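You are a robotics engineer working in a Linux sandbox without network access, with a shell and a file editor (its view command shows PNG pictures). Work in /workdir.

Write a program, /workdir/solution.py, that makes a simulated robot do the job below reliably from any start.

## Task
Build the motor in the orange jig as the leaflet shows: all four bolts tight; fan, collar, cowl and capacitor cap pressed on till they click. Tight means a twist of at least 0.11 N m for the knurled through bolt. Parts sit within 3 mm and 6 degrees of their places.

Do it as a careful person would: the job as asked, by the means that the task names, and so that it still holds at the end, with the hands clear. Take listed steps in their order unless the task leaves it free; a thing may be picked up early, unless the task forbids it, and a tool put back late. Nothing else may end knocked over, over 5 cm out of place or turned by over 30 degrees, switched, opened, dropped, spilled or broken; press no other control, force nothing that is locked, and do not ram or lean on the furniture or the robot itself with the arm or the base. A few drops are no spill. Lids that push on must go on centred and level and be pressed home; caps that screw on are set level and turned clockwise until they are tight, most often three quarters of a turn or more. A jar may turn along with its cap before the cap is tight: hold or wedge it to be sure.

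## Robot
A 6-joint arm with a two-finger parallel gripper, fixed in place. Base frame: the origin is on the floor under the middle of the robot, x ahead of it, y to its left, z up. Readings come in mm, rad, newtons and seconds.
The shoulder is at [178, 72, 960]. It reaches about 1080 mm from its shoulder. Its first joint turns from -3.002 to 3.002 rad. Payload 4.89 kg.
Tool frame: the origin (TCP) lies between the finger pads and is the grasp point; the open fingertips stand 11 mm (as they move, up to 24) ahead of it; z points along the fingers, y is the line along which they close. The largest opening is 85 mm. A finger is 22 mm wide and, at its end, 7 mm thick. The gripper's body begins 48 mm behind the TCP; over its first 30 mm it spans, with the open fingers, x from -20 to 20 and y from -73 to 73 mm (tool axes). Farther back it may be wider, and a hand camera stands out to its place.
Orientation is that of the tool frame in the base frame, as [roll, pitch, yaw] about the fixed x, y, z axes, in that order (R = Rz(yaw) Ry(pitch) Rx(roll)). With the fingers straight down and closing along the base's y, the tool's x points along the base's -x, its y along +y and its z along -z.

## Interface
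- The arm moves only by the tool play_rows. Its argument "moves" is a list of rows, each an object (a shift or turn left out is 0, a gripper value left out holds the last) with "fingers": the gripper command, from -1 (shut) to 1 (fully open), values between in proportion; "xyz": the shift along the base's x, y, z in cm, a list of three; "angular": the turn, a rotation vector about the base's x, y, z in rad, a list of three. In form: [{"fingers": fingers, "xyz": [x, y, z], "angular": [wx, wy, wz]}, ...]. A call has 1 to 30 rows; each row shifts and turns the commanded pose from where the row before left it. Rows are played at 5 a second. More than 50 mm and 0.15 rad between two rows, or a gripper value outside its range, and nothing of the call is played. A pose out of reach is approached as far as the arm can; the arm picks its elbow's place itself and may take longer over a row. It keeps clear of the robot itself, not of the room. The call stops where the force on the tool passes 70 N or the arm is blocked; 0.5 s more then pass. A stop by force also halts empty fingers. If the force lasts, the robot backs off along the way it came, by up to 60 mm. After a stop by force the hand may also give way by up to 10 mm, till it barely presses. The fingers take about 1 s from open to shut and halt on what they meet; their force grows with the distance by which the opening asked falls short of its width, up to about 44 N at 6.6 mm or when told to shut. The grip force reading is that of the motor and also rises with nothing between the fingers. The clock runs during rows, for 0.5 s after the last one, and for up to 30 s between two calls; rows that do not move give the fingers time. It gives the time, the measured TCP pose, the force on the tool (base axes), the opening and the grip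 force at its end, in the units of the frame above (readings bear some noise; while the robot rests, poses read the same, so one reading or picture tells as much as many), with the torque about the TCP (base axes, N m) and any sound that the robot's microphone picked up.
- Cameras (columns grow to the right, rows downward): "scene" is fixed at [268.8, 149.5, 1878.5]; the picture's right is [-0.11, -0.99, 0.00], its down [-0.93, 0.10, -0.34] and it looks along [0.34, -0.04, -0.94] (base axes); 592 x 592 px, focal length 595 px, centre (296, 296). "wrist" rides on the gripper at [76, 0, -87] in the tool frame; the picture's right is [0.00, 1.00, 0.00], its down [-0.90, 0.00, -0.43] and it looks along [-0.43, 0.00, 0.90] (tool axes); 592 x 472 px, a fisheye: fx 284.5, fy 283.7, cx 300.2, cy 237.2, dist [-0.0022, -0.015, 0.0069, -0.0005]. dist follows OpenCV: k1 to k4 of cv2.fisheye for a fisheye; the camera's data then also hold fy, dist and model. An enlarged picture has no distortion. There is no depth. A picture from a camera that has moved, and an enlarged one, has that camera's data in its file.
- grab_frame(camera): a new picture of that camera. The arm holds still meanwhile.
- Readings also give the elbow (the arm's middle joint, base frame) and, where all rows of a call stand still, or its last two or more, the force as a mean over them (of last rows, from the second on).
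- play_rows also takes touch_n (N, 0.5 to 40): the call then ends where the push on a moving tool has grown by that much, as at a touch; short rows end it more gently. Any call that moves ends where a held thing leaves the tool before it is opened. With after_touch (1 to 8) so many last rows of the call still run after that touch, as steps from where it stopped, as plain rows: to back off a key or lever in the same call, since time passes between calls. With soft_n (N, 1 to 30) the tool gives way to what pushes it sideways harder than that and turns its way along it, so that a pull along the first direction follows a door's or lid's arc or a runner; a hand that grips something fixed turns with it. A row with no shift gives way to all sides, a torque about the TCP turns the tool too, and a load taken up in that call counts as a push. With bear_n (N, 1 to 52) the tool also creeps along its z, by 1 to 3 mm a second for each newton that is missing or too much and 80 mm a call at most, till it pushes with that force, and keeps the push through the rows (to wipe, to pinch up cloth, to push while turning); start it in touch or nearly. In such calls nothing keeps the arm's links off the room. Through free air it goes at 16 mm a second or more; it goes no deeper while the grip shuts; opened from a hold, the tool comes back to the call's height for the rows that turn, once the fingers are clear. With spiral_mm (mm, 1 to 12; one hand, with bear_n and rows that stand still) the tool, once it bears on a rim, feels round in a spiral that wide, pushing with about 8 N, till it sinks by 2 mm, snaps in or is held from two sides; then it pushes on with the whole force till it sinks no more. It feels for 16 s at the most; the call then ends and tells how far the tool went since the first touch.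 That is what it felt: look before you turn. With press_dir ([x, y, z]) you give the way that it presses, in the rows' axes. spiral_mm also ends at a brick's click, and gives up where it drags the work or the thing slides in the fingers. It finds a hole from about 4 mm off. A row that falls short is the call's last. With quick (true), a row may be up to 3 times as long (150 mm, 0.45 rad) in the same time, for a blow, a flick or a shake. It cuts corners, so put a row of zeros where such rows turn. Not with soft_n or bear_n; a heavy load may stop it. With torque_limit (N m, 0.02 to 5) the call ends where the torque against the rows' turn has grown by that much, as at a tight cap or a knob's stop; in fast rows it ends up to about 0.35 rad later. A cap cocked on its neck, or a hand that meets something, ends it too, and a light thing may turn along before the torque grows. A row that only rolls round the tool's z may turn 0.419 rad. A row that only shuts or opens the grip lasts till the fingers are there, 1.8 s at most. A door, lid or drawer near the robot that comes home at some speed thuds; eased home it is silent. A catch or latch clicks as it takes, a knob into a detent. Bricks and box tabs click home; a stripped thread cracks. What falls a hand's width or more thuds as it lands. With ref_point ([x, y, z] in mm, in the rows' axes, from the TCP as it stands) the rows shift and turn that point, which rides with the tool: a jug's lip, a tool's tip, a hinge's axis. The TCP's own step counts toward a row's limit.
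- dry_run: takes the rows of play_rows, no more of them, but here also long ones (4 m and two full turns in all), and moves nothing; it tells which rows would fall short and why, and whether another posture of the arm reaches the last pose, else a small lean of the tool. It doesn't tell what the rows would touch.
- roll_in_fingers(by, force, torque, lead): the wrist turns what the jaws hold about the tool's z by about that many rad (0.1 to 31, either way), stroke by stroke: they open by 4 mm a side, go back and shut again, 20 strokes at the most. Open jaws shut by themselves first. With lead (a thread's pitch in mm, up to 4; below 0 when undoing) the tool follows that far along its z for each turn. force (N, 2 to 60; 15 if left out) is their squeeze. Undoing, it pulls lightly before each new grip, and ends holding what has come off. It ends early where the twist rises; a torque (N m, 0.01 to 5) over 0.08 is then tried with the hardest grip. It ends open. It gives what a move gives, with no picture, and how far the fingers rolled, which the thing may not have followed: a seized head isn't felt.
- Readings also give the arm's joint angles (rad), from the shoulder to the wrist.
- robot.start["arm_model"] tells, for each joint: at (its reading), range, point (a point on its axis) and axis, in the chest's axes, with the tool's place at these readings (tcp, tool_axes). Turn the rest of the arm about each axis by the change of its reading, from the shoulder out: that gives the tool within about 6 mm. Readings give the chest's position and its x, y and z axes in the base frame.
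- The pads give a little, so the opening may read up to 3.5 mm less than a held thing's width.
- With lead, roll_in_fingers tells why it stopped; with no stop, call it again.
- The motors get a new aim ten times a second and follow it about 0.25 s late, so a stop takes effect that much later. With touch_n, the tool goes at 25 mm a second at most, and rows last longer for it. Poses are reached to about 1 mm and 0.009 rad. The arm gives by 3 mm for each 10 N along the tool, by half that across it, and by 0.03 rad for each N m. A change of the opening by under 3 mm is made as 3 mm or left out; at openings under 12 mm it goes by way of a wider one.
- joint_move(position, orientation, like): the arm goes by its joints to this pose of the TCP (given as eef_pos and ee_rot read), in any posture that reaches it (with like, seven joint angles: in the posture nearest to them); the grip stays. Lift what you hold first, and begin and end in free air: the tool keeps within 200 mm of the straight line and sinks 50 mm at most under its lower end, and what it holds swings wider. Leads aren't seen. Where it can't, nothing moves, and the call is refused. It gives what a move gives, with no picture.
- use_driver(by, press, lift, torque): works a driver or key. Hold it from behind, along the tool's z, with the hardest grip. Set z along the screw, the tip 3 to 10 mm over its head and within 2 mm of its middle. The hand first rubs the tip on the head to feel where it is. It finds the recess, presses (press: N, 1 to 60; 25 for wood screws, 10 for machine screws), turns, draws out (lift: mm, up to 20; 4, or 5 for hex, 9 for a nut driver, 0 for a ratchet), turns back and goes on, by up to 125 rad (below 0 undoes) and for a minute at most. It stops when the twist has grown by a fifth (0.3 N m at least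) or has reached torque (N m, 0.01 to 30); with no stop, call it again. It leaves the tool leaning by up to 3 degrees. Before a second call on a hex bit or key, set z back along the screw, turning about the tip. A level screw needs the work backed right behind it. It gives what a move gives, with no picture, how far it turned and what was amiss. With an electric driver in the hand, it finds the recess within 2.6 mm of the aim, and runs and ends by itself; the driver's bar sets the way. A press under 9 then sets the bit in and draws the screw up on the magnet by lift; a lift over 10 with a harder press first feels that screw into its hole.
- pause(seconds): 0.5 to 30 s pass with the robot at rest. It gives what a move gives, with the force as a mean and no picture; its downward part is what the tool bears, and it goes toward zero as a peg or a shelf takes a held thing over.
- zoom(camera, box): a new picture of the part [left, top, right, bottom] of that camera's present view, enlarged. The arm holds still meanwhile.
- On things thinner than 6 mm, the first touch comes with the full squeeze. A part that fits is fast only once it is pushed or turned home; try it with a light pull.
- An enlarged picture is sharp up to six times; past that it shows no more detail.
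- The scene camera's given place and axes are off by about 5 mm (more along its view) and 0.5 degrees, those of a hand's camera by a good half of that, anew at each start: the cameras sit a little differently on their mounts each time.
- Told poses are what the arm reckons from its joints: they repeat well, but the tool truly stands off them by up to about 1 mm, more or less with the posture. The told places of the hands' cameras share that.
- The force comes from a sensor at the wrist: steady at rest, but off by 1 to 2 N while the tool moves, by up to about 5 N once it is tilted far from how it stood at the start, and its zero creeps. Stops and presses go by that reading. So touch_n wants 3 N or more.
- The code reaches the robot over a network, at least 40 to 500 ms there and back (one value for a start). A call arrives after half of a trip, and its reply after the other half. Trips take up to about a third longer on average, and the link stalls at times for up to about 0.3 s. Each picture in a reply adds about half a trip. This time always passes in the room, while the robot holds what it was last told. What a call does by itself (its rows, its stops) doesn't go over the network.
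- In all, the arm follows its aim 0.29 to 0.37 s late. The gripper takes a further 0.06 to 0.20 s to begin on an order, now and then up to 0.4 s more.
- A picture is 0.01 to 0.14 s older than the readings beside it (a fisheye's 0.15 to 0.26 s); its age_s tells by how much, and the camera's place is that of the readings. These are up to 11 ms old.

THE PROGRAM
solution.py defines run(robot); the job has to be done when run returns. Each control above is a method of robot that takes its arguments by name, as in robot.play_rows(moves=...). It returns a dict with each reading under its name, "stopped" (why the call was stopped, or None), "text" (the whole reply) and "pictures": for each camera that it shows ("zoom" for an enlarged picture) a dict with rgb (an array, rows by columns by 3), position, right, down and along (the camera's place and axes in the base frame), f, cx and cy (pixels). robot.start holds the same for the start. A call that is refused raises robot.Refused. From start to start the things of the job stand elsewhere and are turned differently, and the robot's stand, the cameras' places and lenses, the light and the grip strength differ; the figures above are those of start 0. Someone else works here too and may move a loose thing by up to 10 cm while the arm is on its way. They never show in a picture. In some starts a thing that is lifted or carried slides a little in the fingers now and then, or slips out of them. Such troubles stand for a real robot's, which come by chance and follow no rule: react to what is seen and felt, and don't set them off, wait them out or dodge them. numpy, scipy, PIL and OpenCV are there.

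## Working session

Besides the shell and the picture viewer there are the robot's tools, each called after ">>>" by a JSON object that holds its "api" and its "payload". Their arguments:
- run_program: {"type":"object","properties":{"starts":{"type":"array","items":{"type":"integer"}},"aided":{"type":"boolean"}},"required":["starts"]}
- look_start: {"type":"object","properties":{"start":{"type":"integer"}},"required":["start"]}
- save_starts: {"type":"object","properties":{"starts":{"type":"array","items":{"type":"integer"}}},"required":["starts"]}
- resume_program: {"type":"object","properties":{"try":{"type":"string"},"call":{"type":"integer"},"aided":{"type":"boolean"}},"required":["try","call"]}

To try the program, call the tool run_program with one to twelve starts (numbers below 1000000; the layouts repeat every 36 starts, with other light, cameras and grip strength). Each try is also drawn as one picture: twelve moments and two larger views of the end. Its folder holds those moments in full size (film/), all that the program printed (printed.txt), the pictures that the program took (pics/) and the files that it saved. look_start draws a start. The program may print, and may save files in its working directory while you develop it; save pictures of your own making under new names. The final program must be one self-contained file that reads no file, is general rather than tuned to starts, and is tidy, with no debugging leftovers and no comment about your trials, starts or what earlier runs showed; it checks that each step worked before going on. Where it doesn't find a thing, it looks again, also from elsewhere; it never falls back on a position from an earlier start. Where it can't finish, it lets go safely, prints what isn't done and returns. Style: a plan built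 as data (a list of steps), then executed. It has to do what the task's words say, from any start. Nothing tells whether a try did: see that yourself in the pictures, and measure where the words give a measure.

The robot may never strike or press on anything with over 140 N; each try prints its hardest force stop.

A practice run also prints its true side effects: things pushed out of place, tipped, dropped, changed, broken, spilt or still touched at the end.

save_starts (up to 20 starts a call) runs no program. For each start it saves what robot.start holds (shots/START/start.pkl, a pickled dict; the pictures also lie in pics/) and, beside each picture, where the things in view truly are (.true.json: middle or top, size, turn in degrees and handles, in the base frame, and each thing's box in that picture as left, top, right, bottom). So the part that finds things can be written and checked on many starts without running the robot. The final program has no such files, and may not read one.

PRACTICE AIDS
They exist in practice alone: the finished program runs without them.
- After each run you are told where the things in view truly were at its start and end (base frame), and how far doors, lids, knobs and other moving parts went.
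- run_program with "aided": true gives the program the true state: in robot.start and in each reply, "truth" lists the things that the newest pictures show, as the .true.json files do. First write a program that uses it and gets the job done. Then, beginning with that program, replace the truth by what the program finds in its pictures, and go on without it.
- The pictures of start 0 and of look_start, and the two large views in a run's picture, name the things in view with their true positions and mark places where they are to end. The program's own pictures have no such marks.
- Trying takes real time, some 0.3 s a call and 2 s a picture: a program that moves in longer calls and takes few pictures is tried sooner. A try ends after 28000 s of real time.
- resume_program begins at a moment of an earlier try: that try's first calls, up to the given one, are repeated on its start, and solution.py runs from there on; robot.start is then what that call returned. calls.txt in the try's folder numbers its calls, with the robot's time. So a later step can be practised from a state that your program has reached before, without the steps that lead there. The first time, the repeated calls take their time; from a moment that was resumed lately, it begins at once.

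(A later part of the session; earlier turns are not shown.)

```bash
cd /workdir; cat src/c_vision.py src/d_bench.py
```

```text
from b_shapes import *  # dev

# ---------------------------------------------------------------- pictures


def ramp(value, low, high):
    return np.clip((value - low) / (high - low), 0, 1)


def sample(image, pixels):
    """The image's values between pixels; zero outside it."""
    flat = pixels.reshape(-1, 2).astype(np.float32)
    grid = np.pad(flat, ((0, -len(flat) % 512), (0, 0))).reshape(-1, 512, 2)
    values = cv2.remap(image, grid, None, cv2.INTER_LINEAR).reshape(grid.size // 2, -1)[:len(flat)]
    return values.reshape(pixels.shape[:-1] + image.shape[2:])


def told_pose(picture):
    u, _, vt = np.linalg.svd(np.array([picture["right"], picture["down"], picture["along"]]).T)
    return pose(picture["position"], u @ vt)


def screened(screens, points, eye):
    """Whether any of the screens, each a pose and its solids, stands between each point and the eye."""
    blocked = np.zeros(len(points), bool)
    for frame, solids in screens:
        blocked |= hidden(solids, apply(inverse(frame), points), apply(inverse(frame), eye))
    return blocked


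class View:
    """A pinhole picture from a camera at this pose. `screens` are the things that may be in the way."""

    def __init__(self, picture, camera, screens=()):
        self.camera, self.screens = camera, list(screens)
        self.f, self.centre = picture["f"], np.array([picture["cx"], picture["cy"]]) - 0.5
        self.rgb = picture["rgb"]
        self.tones = np.sqrt(self.rgb.astype(np.float32) / 255 + 0.02)
        self.smooth = cv2.GaussianBlur(self.tones, (0, 0), 0.8)
        self.cache = {}

    @property
    def eye(self):
        return self.camera[:3, 3]

    def pixels(self, points):
        seen = (points - self.eye) @ self.camera[:3, :3]
        return seen[..., :2] / np.maximum(seen[..., 2:], 1.0) * self.f + self.centre

    def on_level(self, pixels, z):
        rays = np.concatenate([(pixels - self.centre) / self.f, np.ones(pixels.shape[:-1] + (1,))], -1)
        rays = rays @ self.camera[:3, :3].T
        return self.eye + rays * ((z - self.eye[2]) / np.minimum(rays[..., 2], -0.05))[..., None]

    def grain(self, point):
        """The size of a pixel at this point."""
        return max((point - self.eye) @ self.camera[:3, 2], 1.0) / self.f

    def shows(self, points, border=3):
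        pixels = self.pixels(points)
        seen = ((pixels > border) & (pixels < np.array(self.rgb.shape[1::-1]) - 1 - border)).all(-1)
        return seen & ~screened(self.screens, points, self.eye)

    def directions(self, blur):
        """Per pixel, the doubled direction of the edge there, of length up to 1."""
        if blur not in self.cache:
            image = cv2.GaussianBlur(self.tones, (0, 0), blur)
            gx, gy = (cv2.Sobel(image, cv2.CV_32F, *d) * (blur + 0.5) / 8 for d in ((1, 0), (0, 1)))
            xx, yy, xy = (gx * gx).sum(2), (gy * gy).sum(2), (gx * gy).sum(2)
            power = xx + yy + 1e-9
            weight = 1 / (power + 0.035 * np.sqrt(power))
            self.cache[blur] = np.dstack([(xx - yy) * weight, 2 * xy * weight])
        return self.cache[blur]

    def colour(self, name):
        """How far each pixel has this colour, judged against the brown of the table."""
        if "grey" not in self.cache:
            log = np.log(self.rgb.astype(np.float32) + 8)
            tone = np.dstack([log.mean(2), log[..., 0] - log[..., 1], log[..., 1] - log[..., 2]])
            some = tone[::6, ::6].reshape(-1, 3)
            brown = some[(some[:, 1] > 0.1) & (some[:, 1] < 0.48) & (some[:, 2] > 0.08) & (some[:, 2] < 0.42)]
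            light, red, yellow = np.moveaxis(tone - np.median(brown if len(brown) > 100 else some, 0), 2, 0)
            teal = ramp(red, -0.36, -0.5)
            grey = ramp(red, -0.08, -0.16) * ramp(yellow, 0.04, -0.04) * (1 - teal)
            dark = ramp(light, -0.25, -0.65)
            self.cache.update(
                grey=grey, teal=teal, dark=dark, pale=grey * ramp(light, 0.0, 0.2),
                black=np.maximum(grey * ramp(light, 0.3, 0.05), ramp(light, -0.5, -0.8)),
                red=ramp(red, 0.15, 0.35) * ramp(yellow, 0.16, 0.04),
                orange=ramp(red, 0.1, 0.22) * ramp(yellow, 0.06, 0.16),
                wood=ramp(yellow, 0.04, 0.1) * ramp(red, 0.16, 0.08) * ramp(light, -0.1, 0.1),
                brass=ramp(yellow, 0.08, 0.25) * ramp(red, 0.3, 0.18))
        return 1 - self.cache[name[4:]] if name.startswith("not ") else self.cache[name]

    def bare(self, near):
        """Which pixels show none of the known things, these being about as far off as that point."""
        bare = np.ones(self.rgb.shape[:2], np.float32)
        for frame, solids in self.screens[1:]:
            for solid in solids:
                cv2.fillConvexPoly(bare, cv2.convexHull(self.pixels(apply(frame, surface(solid))).astype(np.int32)), 0)
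        return cv2.erode(bare, np.ones((int(6 / self.grain(near)) + 1,) * 2))

    def spots(self, colours, foot, cell, count, apart=False):
        """The likeliest places, at this level, for the middle of these rings of colour: (score, place).
        With `apart`, the innermost colour counts only beside the known things."""
        size = np.array(self.rgb.shape[1::-1]) - 1
        middle = self.on_level(size / 2, foot)
        half = int(min(np.abs(self.on_level(size * np.array([[0, 0], [0, 1], [1, 0], [1, 1]]), foot) - middle).max(), 250 * (1 + cell / 2)) / cell)
        corner, scores = middle - [half * cell, half * cell, 0], 1.0
        lens = np.array([[self.f, 0, self.centre[0]], [0, self.f, self.centre[1]], [0, 0, 1]]) @ self.camera[:3, :3].T
        for k, (z, inner, outer, name) in enumerate(colours):
            image = self.colour(name) * (self.bare(middle) if apart and not k else 1)
            warp = lens @ np.c_[[cell, 0, 0], [0, cell, 0], corner + z * UP - self.eye]
            plan = cv2.warpPerspective(image, warp, (2 * half, 2 * half), flags=cv2.INTER_LINEAR | cv2.WARP_INVERSE_MAP)
            marks = cell * np.arange(-int(outer / cell) - 1, int(outer / cell) + 2)
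            radius = np.hypot(*np.meshgrid(marks, marks))
            weights = ramp(radius, inner - cell / 2, inner + cell / 2) * ramp(radius, outer + cell / 2, outer - cell / 2)
            scores = scores * cv2.filter2D(plan, -1, weights / weights.sum())
        rows, columns = np.nonzero((scores == cv2.dilate(scores, np.ones((15, 15)))) & (scores > 0.08))
        return [(scores[rows[k], columns[k]], corner + cell * np.array([columns[k], rows[k], 0]))
                for k in np.argsort(-scores[rows, columns])[:count]]

    def edges_of(self, shape, at):
        """The shape's edge points that this picture shows, their directions (base frame) and their share of all.
        The rings of a lying shape are seen edge on; of their points that fall together only one counts."""
        edges = shape.outline(apply(inverse(at), self.eye))
        if lean_of(at) > LYING:
            cells = np.round(self.pixels(apply(at, edges[:, :3])) * self.grain(at[:3, 3]) / 1.5) @ [1, 1e4]
            edges = edges[np.sort(np.unique(cells, return_index=True)[1])]
        points, along = apply(at, edges[:, :3]), edges[:, 3:] @ at[:3, :3].T
        seen = self.shows(points)
        return points[seen], along[seen], seen.mean() if len(seen) else 0.0

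    def across(self, points, along):
        step = unit(self.pixels(points + 0.05 * along) - self.pixels(points))
        return np.stack([step[..., 1], -step[..., 0]], -1)

    def match(self, points, along, shifts, blur):
        """How well these edges agree with the picture, for each shift."""
        nx, ny = self.across(points, along).T
        found = sample(self.directions(blur), self.pixels(points + shifts[:, None]))
        return (found[..., 0] * (nx * nx - ny * ny) + found[..., 1] * 2 * nx * ny).mean(1)

    def nearest_edges(self, points, along, reach):
        """Where the picture has an edge within so many pixels across each point, and whether it is a clear one."""
        start, normal = self.pixels(points), self.across(points, along)
        steps = np.arange(-reach - 1, reach + 1.01, 0.5)
        profile = sample(self.smooth, start[:, None] + steps[:, None] * normal[:, None])
        slope, steps = np.linalg.norm(profile[:, 2:] - profile[:, :-2], axis=-1), steps[1:-1]
        peak = (slope[:, 1:-1] >= slope[:, :-2]) & (slope[:, 1:-1] >= slope[:, 2:])
        best = (peak * np.sqrt(slope[:, 1:-1]) * np.exp(-(steps[1:-1] / reach) ** 2)).argmax(1) + 1
        k = np.arange(len(best))
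        before, top, after = slope[k, best - 1], slope[k, best], slope[k, best + 1]
        offset = steps[best] + np.clip(0.25 * (before - after) / np.minimum(before - 2 * top + after, -1e-6), -0.5, 0.5)
        return start + offset[:, None] * normal, normal, peak[k, best - 1] & (top > 0.008)


def grid(span, step, axes=np.eye(3)[:2]):
    """Shifts along these axes, up to the span on each."""
    marks = [np.arange(-np.ceil(s / step), np.ceil(s / step) + 1) * step for s in np.broadcast_to(span, len(axes))]
    return np.stack(np.meshgrid(*marks), -1).reshape(-1, len(axes)) @ axes


def search(views, shape, guesses, span, axes=np.eye(3)[:2], keep=1):
    """The best of these poses, shifted by up to the span so that the shape's edges match the pictures."""
    grains = np.array([view.grain(apply(guesses[0], [0, 0, shape.height / 2])) for view in views])
    pixels = np.max(span) / grains.min()
    blur = float(np.round(2 * np.clip(pixels / 10, 1, 4) if len(axes) < 3 else np.clip(pixels / 1.8, 2, 16)) / 2)
    shifts, found = grid(span, 1.2 * blur * grains.min(), axes), []
    for guess in guesses:
        scores = np.zeros(len(shifts))
        for view in views:
            points, along, shown = view.edges_of(shape, guess)
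            if len(points) > 8:
                some = slice(None, None, 1 + int(min(blur / 2, len(points) / 70)))
                scores += view.match(points[some], along[some], shifts, blur) * min(1.0, shown / 0.5)
        found.append((scores.max(), shifted(guess, shifts[scores.argmax()] * (scores.max() > 0))))
    best = [at for _, at in sorted(found, key=lambda item: -item[0])[:keep]]
    return [search(views, shape, [at], 1.5 * blur * grains.min(), axes)[0] for at in best] if blur > 1.5 else best


def nudged(start, change, pivot=np.zeros(3), axes=np.eye(3)):
    """The pose shifted by change[:3] and turned by change[3:] about the pivot, both along these axes."""
    spin = turn(axes @ change[3:])
    return pose(pivot + axes @ change[:3] + spin @ (start[:3, 3] - pivot), spin @ start[:3, :3])


def fit(views, shape, start, spread, axes=np.eye(3), reaches=(4, 3, 2)):
    """Draws the shape's edges onto those in the pictures. `spread` tells how far the start may be off (shifts
    and turns along the axes). Returns the pose and the share of the edges that were found where they should be."""
    spread, change = np.array(spread, float), np.zeros(6)
    pivot, at, share = apply(start, [0, 0, shape.edges[:, 2].mean()]), start, 0.0
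    for reach in reaches:
        found, count, shown = [], 0, 0.0
        for view in views:
            points, along, part = view.edges_of(shape, at)
            if len(points) > 8:
                pixels, normal, clear = view.nearest_edges(points, along, reach)
                found.append((view, apply(inverse(at), points[clear]), pixels[clear], normal[clear]))
                count, shown = count + len(points), max(shown, part)
        if sum(len(item[1]) for item in found) < 8:
            return start, 0.0

        def misses(change):
            trial = nudged(start, change, pivot, axes)
            return np.concatenate([((v.pixels(apply(trial, p)) - u) * n).sum(1) for v, p, u, n in found])

        change = settle(misses, change, spread, 0.2 * reach, 120 * len(found))
        at = nudged(start, change, pivot, axes)
        share = (np.abs(misses(change)) < 0.8).sum() / count * min(1.0, shown / 0.5)
    return at, share


def settle(misses, change, spread, tolerance, trust):
    """Least squares that pay little heed to misses beyond the tolerance."""
    steps = np.diag(np.tile([1e-2] * 3 + [1e-4] * 3, len(change) // 6))
    for _ in range(4):
        miss = misses(change)
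        slopes = np.stack([(misses(change + step) - miss) / step.sum() for step in steps], 1)
        weight = trust / len(miss) / (1 + (miss / tolerance) ** 2)
        change = change - np.linalg.solve(slopes.T @ (weight[:, None] * slopes) + np.diag(spread ** -2),
                                          slopes.T @ (weight * miss) + change / spread ** 2)
    return change


def calibrate(views, shape, start):
    """The error of the camera's mount, and the shape's pose, from several views of a thing that stands still."""
    spread, change = np.array([4, 4, 6, 0.01, 0.01, 0.01, 20, 20, 20, 0.001, 0.001, 0.1]), np.zeros(12)
    guesses, believed = [], [view.camera for view in views]
    for view in views:
        depths = [shifted(start, step * unit(view.eye - start[:3, 3])) for step in range(-15, 16, 3)]
        guesses.append(fit([view], shape, search([view], shape, depths, 8)[0], (5, 5, 5, 0.005, 0.005, 0.05))[0])
    for reach in (2, 3, 2):
        found = []
        for view, guess in zip(views, guesses):
            points, along, _ = view.edges_of(shape, guess)
            pixels, normal, clear = view.nearest_edges(points, along, reach)
            found.append((view, apply(inverse(guess), points[clear]), pixels[clear], normal[clear]))

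        def misses(change):
            at = nudged(start, change[6:], start[:3, 3])
            for view, camera in zip(views, believed):
                view.camera = camera @ nudged(np.eye(4), change[:6])
            return np.concatenate([((v.pixels(apply(at, p)) - u) * n).sum(1) for v, p, u, n in found])

        for tolerance in (10, 2, 0.7):
            change = settle(misses, change, spread, tolerance, 30 * len(views))
        share = (np.abs(misses(change)) < 1).mean()
        guesses = [nudged(start, change[6:], start[:3, 3])] * len(views)
    return nudged(np.eye(4), change[:6]), guesses[0], share
from c_vision import *  # dev

# ---------------------------------------------------------------- the bench and the room on it

REST_HEIGHT, BOLT_SOCKET, ROTOR_SOCKET, RACK_FLOOR = 14.0, 36.0, 48.0, 4.0


class Thing:
    """loose: a part that is yet to be fitted; astray: not surely at `at`; socket: how deep it stands in a hole;
    turned: how far it has been screwed in; in_vain: the styles of grasp with which it did not go in."""

    def __init__(self, kind, at, loose=True, socket=0.0):
        self.kind, self.at, self.loose, self.socket = kind, at, loose, socket
        self.astray, self.turned, self.in_vain = False, 0.0, []

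    @property
    def shape(self):
        return SHAPES[self.kind]

    @property
    def middle(self):
        return apply(self.at, [0, 0, self.shape.height / 2])

    @property
    def lying(self):
        return bool(lean_of(self.at) > LYING)


def hand_balls(opening, tip):
    """Balls (x, y, z, radius in the tool frame) that cover the gripper and its camera."""
    half = opening / 2
    outline = np.array([(13, -49, 18), (half, tip - 38, 18), (half, tip - 37, 11), (half, tip, 11), (half + 7, tip, 11),
                        (half + 14, tip - 6, 11), (half + 14, tip - 28, 11), (half + 31, tip - 42, 14),
                        (half + 31, tip - 56, 14), (63 + opening / 10, -63 - opening / 4, 14)])
    finger = np.vstack([np.linspace(a, b, int(np.linalg.norm((b - a)[:2]) / 5) + 1, endpoint=False)
                        for a, b in zip(outline, outline[1:])])
    balls = [(across * wide, side * y, z, 0) for y, z, wide in finger for side in (-1, 1) for across in (-1, 0, 1)]
    balls += [(0, y, z, 20) for y in (-36, -18, 0, 18, 36) for z in (-69, -90)]
    balls += [(x, y, -98, 16) for x in (-36, 58, 83) for y in (-24, -8, 8, 24)]
    return np.array(balls + [(0, 0, z, 42) for z in range(-125, -230, -25)] + [(0, 0, -WRIST_BACK, 70)], float)


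def finger_solids(opening):
    """What hides things from the hand's camera (tool frame)."""
    tip = tip_ahead(opening)
    return [block(-110, -49, 21, 40)] + [solid for side in (-1, 1) for solid in (
        block(tip - 38, tip + 0.5, 12, 4.5, (0, side * (opening / 2 + 3.5))),
        block(tip - 45, tip - 3, 12, 8, (0, side * (opening / 2 + 8))),
        block(tip - 60, tip - 35, 15, 16, (0, side * (opening / 2 + 16))))]


def carried(balls, frames):
    """These balls at each of the frames."""
    frames = np.asarray(frames)
    centres = balls[:, :3] @ np.swapaxes(frames[:, :3, :3], 1, 2) + frames[:, None, :3, 3]
    return np.concatenate([centres, np.broadcast_to(balls[:, 3:], centres.shape[:2] + (1,))], -1)


class Bench:
    """What is known to stand on the table. The jig's pose, with x away from the robot, is the table's frame."""

    def __init__(self, jig):
        self.frame, self.table, self.things = jig, jig[2, 3], [Thing("jig", jig, loose=False)]

    def add(self, *details):
        self.things.append(Thing(*details))
        return self.things[-1]

    def all(self, kind):
        return [thing for thing in self.things if thing.kind == kind]

    def one(self, kind):
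        return self.all(kind)[0]

    def others(self, *left_out):
        return [thing for thing in self.things if thing not in left_out]

    def screens(self, *left_out):
        return [(thing.at, thing.shape.solids) for thing in self.others(*left_out) if not thing.astray]

    def spans(self, points, margin=0.0):
        """Whether the points lie over the part of the table that is worked on."""
        x, y, _ = np.moveaxis(apply(inverse(self.frame), points), -1, 0)
        return (x > margin - 250) & (x < 380 - margin) & (np.abs(y) < 600 - margin)

    @staticmethod
    def room(balls, things, enough):
        """For each set of balls, the least gap to these things."""
        gaps = np.full(balls.shape[:-1], float(enough))
        for thing in things:
            local, radii = apply(inverse(thing.at), balls[..., :3]), balls[..., 3]
            near = ((np.hypot(local[..., 0], local[..., 1]) < thing.shape.radius + radii + enough)
                    & (local[..., 2] < thing.shape.height + radii + enough))
            if near.any():
                gaps[near] = np.minimum(gaps[near], distance_to(thing.shape.solids, local[near]) - radii[near])
        return gaps.min(-1)

    def gap(self, point):
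        return self.room(np.r_[point, 0][None], self.things, 50)

    def admits(self, shape, at):
        """Whether such a thing can be there without passing through the others; if it lies, it may sag into them."""
        hull = shape.hull()
        if lean_of(at) > LYING:
            hull[:, :2] = hull[:, :2].clip(-6, 6)
        return self.room(np.c_[apply(at, hull), np.zeros(len(hull))], self.things, 1) > -4

    def on_rest(self, thing):
        return any(np.linalg.norm(apply(rest.at, REST_HEIGHT * UP) - thing.middle) < 6 for rest in self.all("rest"))

    def ledges(self, point):
        """The heights over the table of the broad tops round this point."""
        return sorted({round(thing.at[2, 3] - self.table + solid[6]) for thing in self.things
                       for solid in thing.shape.solids if solid[2:4].min() > 17 and thing.kind != "leaflet"
                       and not thing.lying and np.linalg.norm((thing.middle - point)[:2]) < thing.shape.radius + 40})

    def open_spots(self, thing, shoulder):
        """Roomy places on the table, near the thing and within easy reach."""
        spots = apply(self.frame, grid((180, 450), 30))
        spots = spots[self.spans(spots, 85) & (np.abs(np.linalg.norm((spots - shoulder)[:, :2], axis=1) - 600) < 170)]
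        room = self.room(np.c_[spots, np.zeros(len(spots))][:, None], self.others(thing), 130)
        distance = np.linalg.norm(spots - thing.middle, axis=1)
        return spots[np.argsort(np.abs(distance - 150) - 6 * room)[:3]]

    def headroom(self, balls):
        return (balls[..., 2] - balls[..., 3]).min(-1) - self.table


# ---------------------------------------------------------------- grasps

# Over a part's end: the width gripped, and how high above its foot the fingertips come.
END_GRIPS = {"front shield": (40, 9.8), "bearing": (30, 3), "stator": (84, 35), "rotor": (7.8, 133),
             "sleeve": (16, 8), "washer": (24, -2.5), "rear shield": (40, 10), "bolt": (14.8, 82),
             "fan": (20, 12.5), "collar": (17, 2), "cowl": (36, 40), "capacitor": (25, 37), "cap": (27, 3)}
# Across a part that lies: the width, the place along its axis, how far the fingers pass the axis, and how much
# less sure that hold is.
SIDE_GRIPS = {"rotor": [(40.6, 70, 14, 0), (40.6, 68, 8, 0), (9.6, 102, 9, 4), (9.6, 36, 9, 4), (40.6, 69, 3, 7)],
              "sleeve": [(16, 12, 6, 0)], "capacitor": [(25, 41, 10.5, 0), (25, 26, 7, 1), (25, 10, 7, 1)],
              "bolt": [(14.8, 87, 5.5, 0), (14.8, 87, 3.5, 0), (4.6, 62, 3.5, 4), (4.6, 35, 2.8, 4)]}
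HEADROOM = 1.2


class Grasp:
    """A way to hold a part: `hand` is the tool's pose in the part's frame. The tool comes from the part's upper
    end, turned by the azimuth and pitched away from its axis; `aside` moves the pads off the part's middle;
    `play` is how much wider than the part the fingers open."""

    def __init__(self, azimuth, pitch, width, height, beyond=None, drawback=0.0, aside=0.0, play=9.0):
        axes, tip = hand_axes(0, pitch), tip_ahead(width)
        corners = np.array([[-11, 0, tip], [11, 0, tip]]) @ axes.T
        if beyond is None:
            crossing = axes @ [7 * np.clip(pitch / 0.5, -1, 1), 0, tip]
            place = [aside - crossing[0], 0, height - corners[:, 2].min()]
        else:
            side = np.sign(pitch)
            crossing = axes @ [-11 * side * np.clip(2 - abs(pitch) / (np.pi / 4), -1, 1), 0, tip]
            place = [side * (beyond - (side * corners[:, 0]).max()), 0, height - crossing[2]]
        self.hand = upright([0, 0, 0], azimuth) @ pose(place, axes)
        self.width, self.pitch, self.aside, self.drawback = width, pitch, aside, drawback
        self.opening, self.style = min(width + play, FULL_OPENING), (pitch, height, aside)
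        self.balls = hand_balls(self.opening, tip)
        self.pads = np.array([(x, side * width / 2, tip, 0) for x in (-11, -5, 0, 5, 11) for side in (-1, 1)])


def backed(tool, by):
    """The tool drawn back along its own axis."""
    return shifted(tool, -by * tool[:3, 2])


def tilt_of(tool):
    return np.arccos(np.clip(-tool[2, 2], -1, 1))
```

```bash
cd /workdir; cat src/e_finder.py src/f_eye.py src/h_scout.py
```

```text
from d_bench import *  # dev

# ---------------------------------------------------------------- recognising things in pictures

FLAT, PROPPED = False, True


def on_its_side(shape, place, bearing):
    """The pose of a toppled thing whose thickest part rests on this place."""
    along, radius, slope, _ = shape.toppled
    axes = turn(bearing * UP) @ turn([0, QUARTER - slope, 0])
    return pose(place + radius * UP - along * axes[:, 2], axes)


def laid_flat(shape, at, table):
    """The pose on the bare table that is most like this one."""
    if lean_of(at) < LYING:
        return upright(np.r_[at[:2, 3], table], yaw_of(at))
    return on_its_side(shape, np.r_[apply(at, [0, 0, shape.toppled[0]])[:2], table], np.arctan2(at[1, 2], at[0, 2]))


def freedom(shape, at, propped):
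    """How far, and along which axes, a fit may move a resting thing; a propped one may lie higher and aslant."""
    rise, lean = (4, 0.1) if propped else (0.3, 0.002)
    if lean_of(at) < LYING:
        return (5, 5, rise, lean, lean, 0.1 if shape.period else 1e-4), np.eye(3)
    along = unit(at[:3, 2] * [1, 1, 0])
    return (5, 5, rise if propped else 0.03, 1e-4, lean if propped else 3e-4, 0.1), np.c_[along, np.cross(UP, along), UP]


def best_fit(views, shape, guesses, propped):
    return max((fit(views, shape, guess, *freedom(shape, guess, propped)) for guess in guesses), key=lambda item: item[1])


def examine(view, shape, place, lying):
    """The pose of such a thing about this place that best explains the picture, and how well it does."""
    if lying:
        guesses = [on_its_side(shape, place, bearing) for bearing in np.arange(0, 2 * np.pi, 6 / shape.height)]
    else:
        guesses = [upright(place, yaw) for yaw in np.arange(0, shape.period or 1e-3, 4 / shape.radius)]
    return best_fit([view], shape, search([view], shape, guesses, 7 if lying else 3 + shape.radius / 15, keep=3), FLAT)


def likeness(view, shape, at, share):
    """How sure it is that the picture shows such a thing there. A lying one must also show its colour along its
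    axis; the slender ones are shiny, and fewer of their edges are asked for."""
    if lean_of(at) < LYING or not shape.toppled:
        return share
    axis = apply(at, np.linspace(2, shape.height - 2, 16)[:, None] * UP)
    colour = cv2.blur(view.colour(shape.toppled[3][0][3]), (3, 3))
    colour = cv2.dilate(colour, np.ones((int(4 / view.grain(axis[8])) + 1,) * 2))
    coloured, bare = (sample(image, view.pixels(axis)) > 0.5 for image in (colour, view.bare(axis[8])))
    return share + (coloured * (0.2 + 0.15 * bare)).mean() - (0.15 if shape.slender else 0.35)


def rivals(shape, at):
    """This pose and those that are easily mistaken for it: end for end, or turned by quarters."""
    if lean_of(at) > LYING and shape.toppled:
        return [at, at @ pose([0, 0, 2 * shape.toppled[0]], turn([np.pi, 0, 0]))]
    return [at @ upright([0, 0, 0], k * QUARTER) for k in range(4 if shape.period > QUARTER else 1)]


def evidence(views, shape, at, share):
    """How many of the shape's edge points were found in the pictures."""
    return share * sum(len(view.edges_of(shape, at)[0]) for view in views)


def prop_up(views, shape, at, table):
    """The pose of a thing that may rest on others, and how well that explains the pictures. It may be nearer to
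    the first picture's camera than `at`, and lean in the ways that this picture hardly shows."""
    lying, hull, found = lean_of(at) > LYING and bool(shape.toppled), shape.hull(), []
    middle = [0, 0, shape.toppled[0] if lying else shape.height]
    ray = unit(views[0].eye - apply(at, middle))
    ways = np.vstack([np.eye(3)[:2], 2 * ray])
    leans = grid((0.6, 0.3), 0.1, np.array([unit(np.cross(ray, at[:3, 2])), 0.45 * ray])) if lying else grid(0.4, 0.2)
    for best in rivals(shape, at):
        for span, some in ((9, leans), (3, leans[np.linalg.norm(leans, axis=1) < 0.3] / 3)):
            guesses = [nudged(best, np.r_[0, 0, 0, lean], apply(best, middle)) for lean in some]
            guesses = [shifted(guess, ray * max(table + span - apply(guess, hull)[:, 2].min(), 0)) for guess in guesses]
            best, share = best_fit(views, shape, search(views, shape, guesses, span, ways, keep=6), PROPPED)
        found.append((best, share))
    return max(found, key=lambda item: evidence(views, shape, *item))


def jig_in(view, levels):
    """The jig's pose, with its foot between these levels, and how well that explains the picture."""
    shape, found = SHAPES["jig"], [(np.eye(4), 0.0)]
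    for _, place in view.spots(shape.colours, np.mean(levels), 4, 3):
        ray = (view.eye - place) / (view.eye - place)[2]
        guesses = [upright(place + (z - place[2]) * ray, yaw)
                   for z in np.arange(*levels, 12 * view.grain(place)) for yaw in np.arange(0, QUARTER, 0.1)]
        found += [fit([view], shape, guess, (8, 8, 20, 0.002, 0.002, 0.1))
                  for guess in search([view], shape, guesses, 20, keep=3)]
    return max(found, key=lambda item: item[1])


def leaflet_in(views, frame):
    """The pose of the leaflet behind the jig: its white margin against the table."""
    margin = np.vstack([line((3, -200, 5), (3, 200, 5), 30)]
                       + [line((6, y, 10), (45, y, 72), 10) for y in (-205, 205)])[:, :3]
    outside = np.vstack([line((-9, -200, 0), (-9, 200, 0), 30)]
                        + [line((6, y, 10), (45, y, 72), 10) for y in (-222, 222)])[:, :3]
    shifts, best = grid((120, 250), 5, frame[:3, :2].T)[:, None], (0.0, None)
    for yaw in np.arange(-0.24, 0.25, 0.03):
        guess, scores = frame @ upright([240, 0, 0], yaw), 0
        for view in views:
            white, table = (sample(view.colour(name), view.pixels(apply(guess, points) + shifts))
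                            for name, points in (("pale", margin), ("not grey", outside)))
            scores = scores + (white * table).mean(1)
        if scores.max() > best[0]:
            best = scores.max(), shifted(guess, shifts[scores.argmax(), 0])
    return best[1] if best[0] > 0.3 else None
from e_finder import *  # dev

# ---------------------------------------------------------------- the hand's camera


class Eye:
    """Takes enlarged pictures with the wrist camera."""

    def __init__(self, arm):
        self.arm = arm
        picture = arm.robot.start["pictures"]["wrist"]
        self.mount = inverse(arm.tool) @ told_pose(picture)
        self.f, self.centre = picture["f"], np.array([picture["cx"], picture["cy"]])
        self.size = np.array(picture["rgb"].shape[1::-1])

    def look(self, point, radius, screens=()):
        """A picture of what lies within the radius of this point."""
        camera = self.arm.tool @ self.mount
        x, y, z = apply(inverse(camera), point)
        middle = self.centre + self.f * np.arctan2(np.hypot(x, y), z) * unit(np.array([x, y]))
        half = np.clip(self.f * np.arctan(radius / np.linalg.norm([x, y, z])), 40, self.size[1] / 2 - 1)
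        middle = np.clip(middle, half, self.size - half)
        reply = self.arm.robot.zoom(camera="wrist", box=[int(v) for v in (*(middle - half), *(middle + half))])
        fingers = (self.arm.tool, finger_solids(self.arm.opening))
        return View(reply["pictures"]["zoom"], camera, [fingers, *screens])

    def viewpoint(self, point, height, heading, slant, tilt):
        """The tool pose from which the camera, this high above the point, sees it at this heading and slant."""
        axes = hand_axes(heading, tilt)
        camera = point + height * (UP - np.tan(slant) * level(heading))
        return pose(camera - axes @ self.mount[:3, 3], axes)
from g_hands import *  # dev

# ---------------------------------------------------------------- looking for things

SOUGHT = ["rack", "rear shield", "front shield", "stator", "cowl", "fan", "capacitor", "rotor", "bearing", "bearing",
          "washer", "sleeve", "cap", "collar"]
STATIONS = [(150, -135), (150, 135), (150, 400), (-90, 400), (-90, 135), (-90, -135), (-90, -400), (150, -400)]
# Each further round of looking comes from another side and asks less of a match.
ROUNDS = [(0.0, 0.66), (0.9, 0.58), (-0.9, 0.5), (2.2, 0.47)]
# Heading, slant and tilt of the views of the jig from which the camera's mount is measured.
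MOUNT_VIEWS = [(0, 0.3, 0), (1.5, 0.3, 0), (-1.5, 0.3, 0), (0, 0.75, 0.45), (0, -0.15, -0.45), (0, -0.05, 0), (1, 0.7, 0.4)]


def find_jig(arm, eye):
    """The jig's rough pose, with x away from the robot."""
    start, scene = arm.tool, arm.robot.start["pictures"]["scene"]
    levels = (start[2, 3] - 450, start[2, 3] - 100)
    for swing in (0, 0.7, -0.7, 1.4, -1.4):
        if swing:
            arm.move(shifted(upright([0, 0, 0], swing) @ start, 100 * UP))
            scene = arm.robot.grab_frame(camera="scene")["pictures"]["scene"]
        at, share = jig_in(View(scene, told_pose(scene)), levels)
        if share < 0.7:
            at, share = jig_in(eye.look(apply(arm.tool @ eye.mount, [0, 0, 300]), 600), levels)
        if share > 0.6:
            bearing = np.arctan2(*(at[:3, 3] - arm.shoulder)[1::-1])
            return upright(at[:3, 3], bearing + wrap(yaw_of(at) - bearing, QUARTER))
    raise Trouble("the jig is not to be seen")


class Scout:
    """Finds out where the things on the bench are."""

    def __init__(self, hands):
        self.hands, self.arm, self.eye, self.bench = hands, hands.arm, hands.eye, hands.bench

    def go_and_see(self, point, height, heading):
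        """Moves the camera this high over the table, to where it sees the point as steeply as the arm allows."""
        point = np.array([point[0], point[1], self.bench.table])
        outward = np.arctan2(*(point - self.arm.shoulder)[1::-1])
        tools = [self.eye.viewpoint(point, height, outward + share * wrap(heading - outward), slant, tilt)
                 for slant, tilt in ((0.2, 0), (0.35, 0), (0.45, 0.15), (0.6, 0.3), (0.75, 0.45), (0.9, 0.6))
                 for share in (1, 0.5)]
        balls = hand_balls(FULL_OPENING, tip_ahead(FULL_OPENING))
        free = [tool for tool in tools if self.arm.reaches(tool) and self.hands.lowest([tool], balls, 20)[0] <= tool[2, 3]]
        if free or height > 450:
            self.hands.travel(free[0] if free else self.hands.within_reach(tools[-1]), FULL_OPENING)
        else:
            self.go_and_see(point, height + 60, heading)

    def measure_jig(self):
        """Finds the jig exactly, and with it the table's height and the true mount of the camera."""
        bench, jig = self.bench, self.bench.one("jig")
        self.go_and_see(jig.middle, 390, yaw_of(jig.at))
        at, share = jig_in(self.eye.look(jig.middle, 160), (bench.table - 70, bench.table + 70))
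        if share < 0.4:
            raise Trouble("the jig is not where it seemed to be")
        at = upright(at[:3, 3], yaw_of(jig.at) + wrap(yaw_of(at) - yaw_of(jig.at), QUARTER))
        middle, views = apply(at, [0, 0, 20]), []
        for heading, slant, tilt in MOUNT_VIEWS:
            tool = self.eye.viewpoint(middle, 260 * np.cos(slant), yaw_of(at) + heading, slant, tilt)
            self.hands.travel(self.hands.within_reach(tool))
            views.append(self.eye.look(middle, 100))
        fix, at, share = calibrate(views, jig.shape, at)
        self.hands.note("calibrated", fix[:3, 3], at[:3, 3], share)  # dev
        if share < 0.6:
            raise Trouble("the views of the jig do not agree")
        self.eye.mount = self.eye.mount @ fix
        jig.at, bench.frame, bench.table = at, at, at[2, 3]

    def candidates(self, view, thing, feet):
        """Poses, at these heights over the table, in which the thing may be in this picture; the likeliest first."""
        shape, bench, found = thing.shape, self.bench, []
        postures = [False, True] if thing.astray and shape.toppled else [shape.slender]
        for foot in {0, *feet, REST_HEIGHT * (thing.kind == "washer")}:
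            for lying in postures:
                colours = shape.toppled[3] if lying else shape.colours
                size, top = max(outer for _, _, outer, _ in colours), colours[0][0] * UP
                apart = thing.astray and not foot
                spots = view.spots(colours, bench.table + foot, np.clip(size / 18, 1, 3), 25, apart)
                free = [place for score, place in spots if score > (0.15 if apart else 0.3) and bench.spans(place)
                        and view.shows(place[None] + top, 12)[0] and bench.gap(place + top) > 1
                        and (foot not in feet or bench.gap(place) < 3)]
                for place in free[:2 if thing.kind == "rotor" else 4]:
                    at, share = examine(view, shape, place, lying)
                    found.append((likeness(view, shape, at, share) - 0.15 * (foot in feet), at))
        return [at for worth, at in sorted(found, key=lambda item: -item[0])[:3] if worth > 0.3]

    def recognise(self, wide, thing, feet, sure):
        """Looks closely at the thing's candidates. Returns the pose and picture of one that is surely it, or None."""
        shape, best = thing.shape, (sure, None)
        for thing.at in self.candidates(wide, thing, feet):
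            close = self.hands.look_at(thing, 30 if thing.kind == "washer" else 12)
            at, share = best_fit([close], shape, search([close], shape, [thing.at], 3), FLAT)
            worth = likeness(close, shape, at, share)
            if 0.2 < worth < 0.78 and (thing.lying or thing.astray):
                other, share = prop_up([close], shape, at, self.bench.table)
                if likeness(close, shape, other, share) > worth + 0.08:
                    at, worth = other, likeness(close, shape, other, share) - 0.04
            self.hands.seen("scan", close, thing, at, worth)  # dev
            if worth > best[0] and close.edges_of(shape, at)[2] > 0.5 and self.bench.admits(shape, at):
                best = worth, (at, close)
            if best[0] > 0.8:
                break
        return best[1]

    def scan(self, point, height, heading, sought, sure, feet=()):
        """Looks round the point for the sought things, and moves those it recognises to the bench."""
        bench, unsure = self.bench, []
        self.go_and_see(point, height, heading)
        wide = self.eye.look(np.array([point[0], point[1], bench.table]), 0.72 * height)
        for thing in list(sought):
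            wide.screens = wide.screens[:1] + bench.screens()
            found = self.recognise(wide, thing, feet, sure)
            if found:
                sought.remove(thing)
                self.enter(thing, *found)
                flat = lean_of(thing.at) < 0.01 and (thing.at[2, 3] < bench.table + 1 or bench.on_rest(thing))
                if thing.kind == "stator" or thing.loose and not flat:
                    unsure.append(thing)
        for thing in unsure:
            if not self.size_up(thing):
                thing.astray = True
                bench.things.remove(thing)
                sought.append(thing)
        return wide

    def enter(self, thing, at, view):
        """Puts a thing that was found on the bench, with what belongs to it."""
        bench = self.bench
        thing.at, thing.astray, thing.socket, thing.loose = at, False, 0.0, thing.kind != "rack"
        bench.things.append(thing)
        if thing.kind == "rack":
            for slot in RACK_SLOTS:
                bench.add("bolt", at @ pose([*slot, RACK_FLOOR]), True, BOLT_SOCKET)
        if thing.kind == "washer" and abs(at[2, 3] - bench.table - REST_HEIGHT) < 3:
            bench.things = bench.others(*bench.all("rest"))
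            view.screens = view.screens[:1] + bench.screens()
            rest, share = examine(view, SHAPES["rest"], np.r_[at[:2, 3], bench.table], False)
            self.hands.seen("rest", view, Thing("rest", rest), rest, share)  # dev
            bench.add("rest", rest, False)

    def size_up(self, thing):
        """Measures a thing from several sides, since it may rest on others or be the other way round.
        Tells whether it is what it seemed to be."""
        shape, table = thing.shape, self.bench.table
        views, bearing = [], np.arctan2(*(thing.middle - self.arm.shoulder)[1::-1])
        for turned in (0.0, 1.1, -1.1):
            self.go_and_see(thing.middle - 35 * level(bearing + turned), thing.middle[2] - table + 205, bearing + turned)
            views.append(self.hands.look_at(thing, 20))
        at, share = thing.at, 0.0
        for first in range(3):
            if share < 0.52:
                at, share = max((at, share), prop_up(views[first:] + views[:first], shape, at, table), key=lambda item: item[1])
        flat = laid_flat(shape, at, table)
        if np.linalg.norm(apply(at, shape.hull()) - apply(flat, shape.hull()), axis=1).max() < 3:
            at, share = best_fit(views, shape, [flat], FLAT)
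        for view in views: self.hands.seen("size", view, thing, at, share)  # dev
        thing.at = at
        return share > 0.4

    def sweep(self, sought):
        """Goes over the whole table until the sought things and the leaflet are found."""
        bench, views = self.bench, []
        for turned, sure in ROUNDS:
            for station in STATIONS:
                if not sought and bench.all("leaflet"):
                    return
                view = self.scan(apply(bench.frame, [*station, 0]), 390, yaw_of(bench.frame) + turned, sought, sure)
                views = views[-1:] + [view]
                if len(views) > 1 and not bench.all("leaflet"):
                    leaflet = leaflet_in(views, bench.frame)
                    if leaflet is not None:
                        bench.add("leaflet", leaflet, False)
            for thing in sought:
                thing.astray = thing.kind != "rack"
        if sought:
            raise Trouble("not to be seen: " + ", ".join(thing.kind for thing in sought))

    def survey(self):
        self.bench.things = self.bench.all("jig")
        self.sweep([Thing(kind, None) for kind in SOUGHT])

    def find_again(self, thing, seat=None):
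        """Looks for a part that is astray: on its seat, round where it was last known, then everywhere."""
        bench, last, middle = self.bench, thing.at, thing.middle
        bearing = np.arctan2(*(middle - self.arm.shoulder)[1::-1])
        for expected in (seat, self.hands.home if thing.socket else None):
            if expected is not None and np.linalg.norm((expected - last)[:2, 3]) < 25:
                thing.at = expected
                self.go_and_see(thing.middle, thing.middle[2] - bench.table + 260, bearing)
                if self.hands.locate(thing, 4, PROPPED):
                    return
        bench.things.remove(thing)
        sought = [thing]
        try:
            for turned, sure in ROUNDS[:3]:
                if sought:
                    self.scan(middle, 350, bearing + turned, sought, sure, bench.ledges(middle))
            self.sweep(sought)
        finally:
            if sought:
                thing.at = last
                bench.things.append(thing)
```

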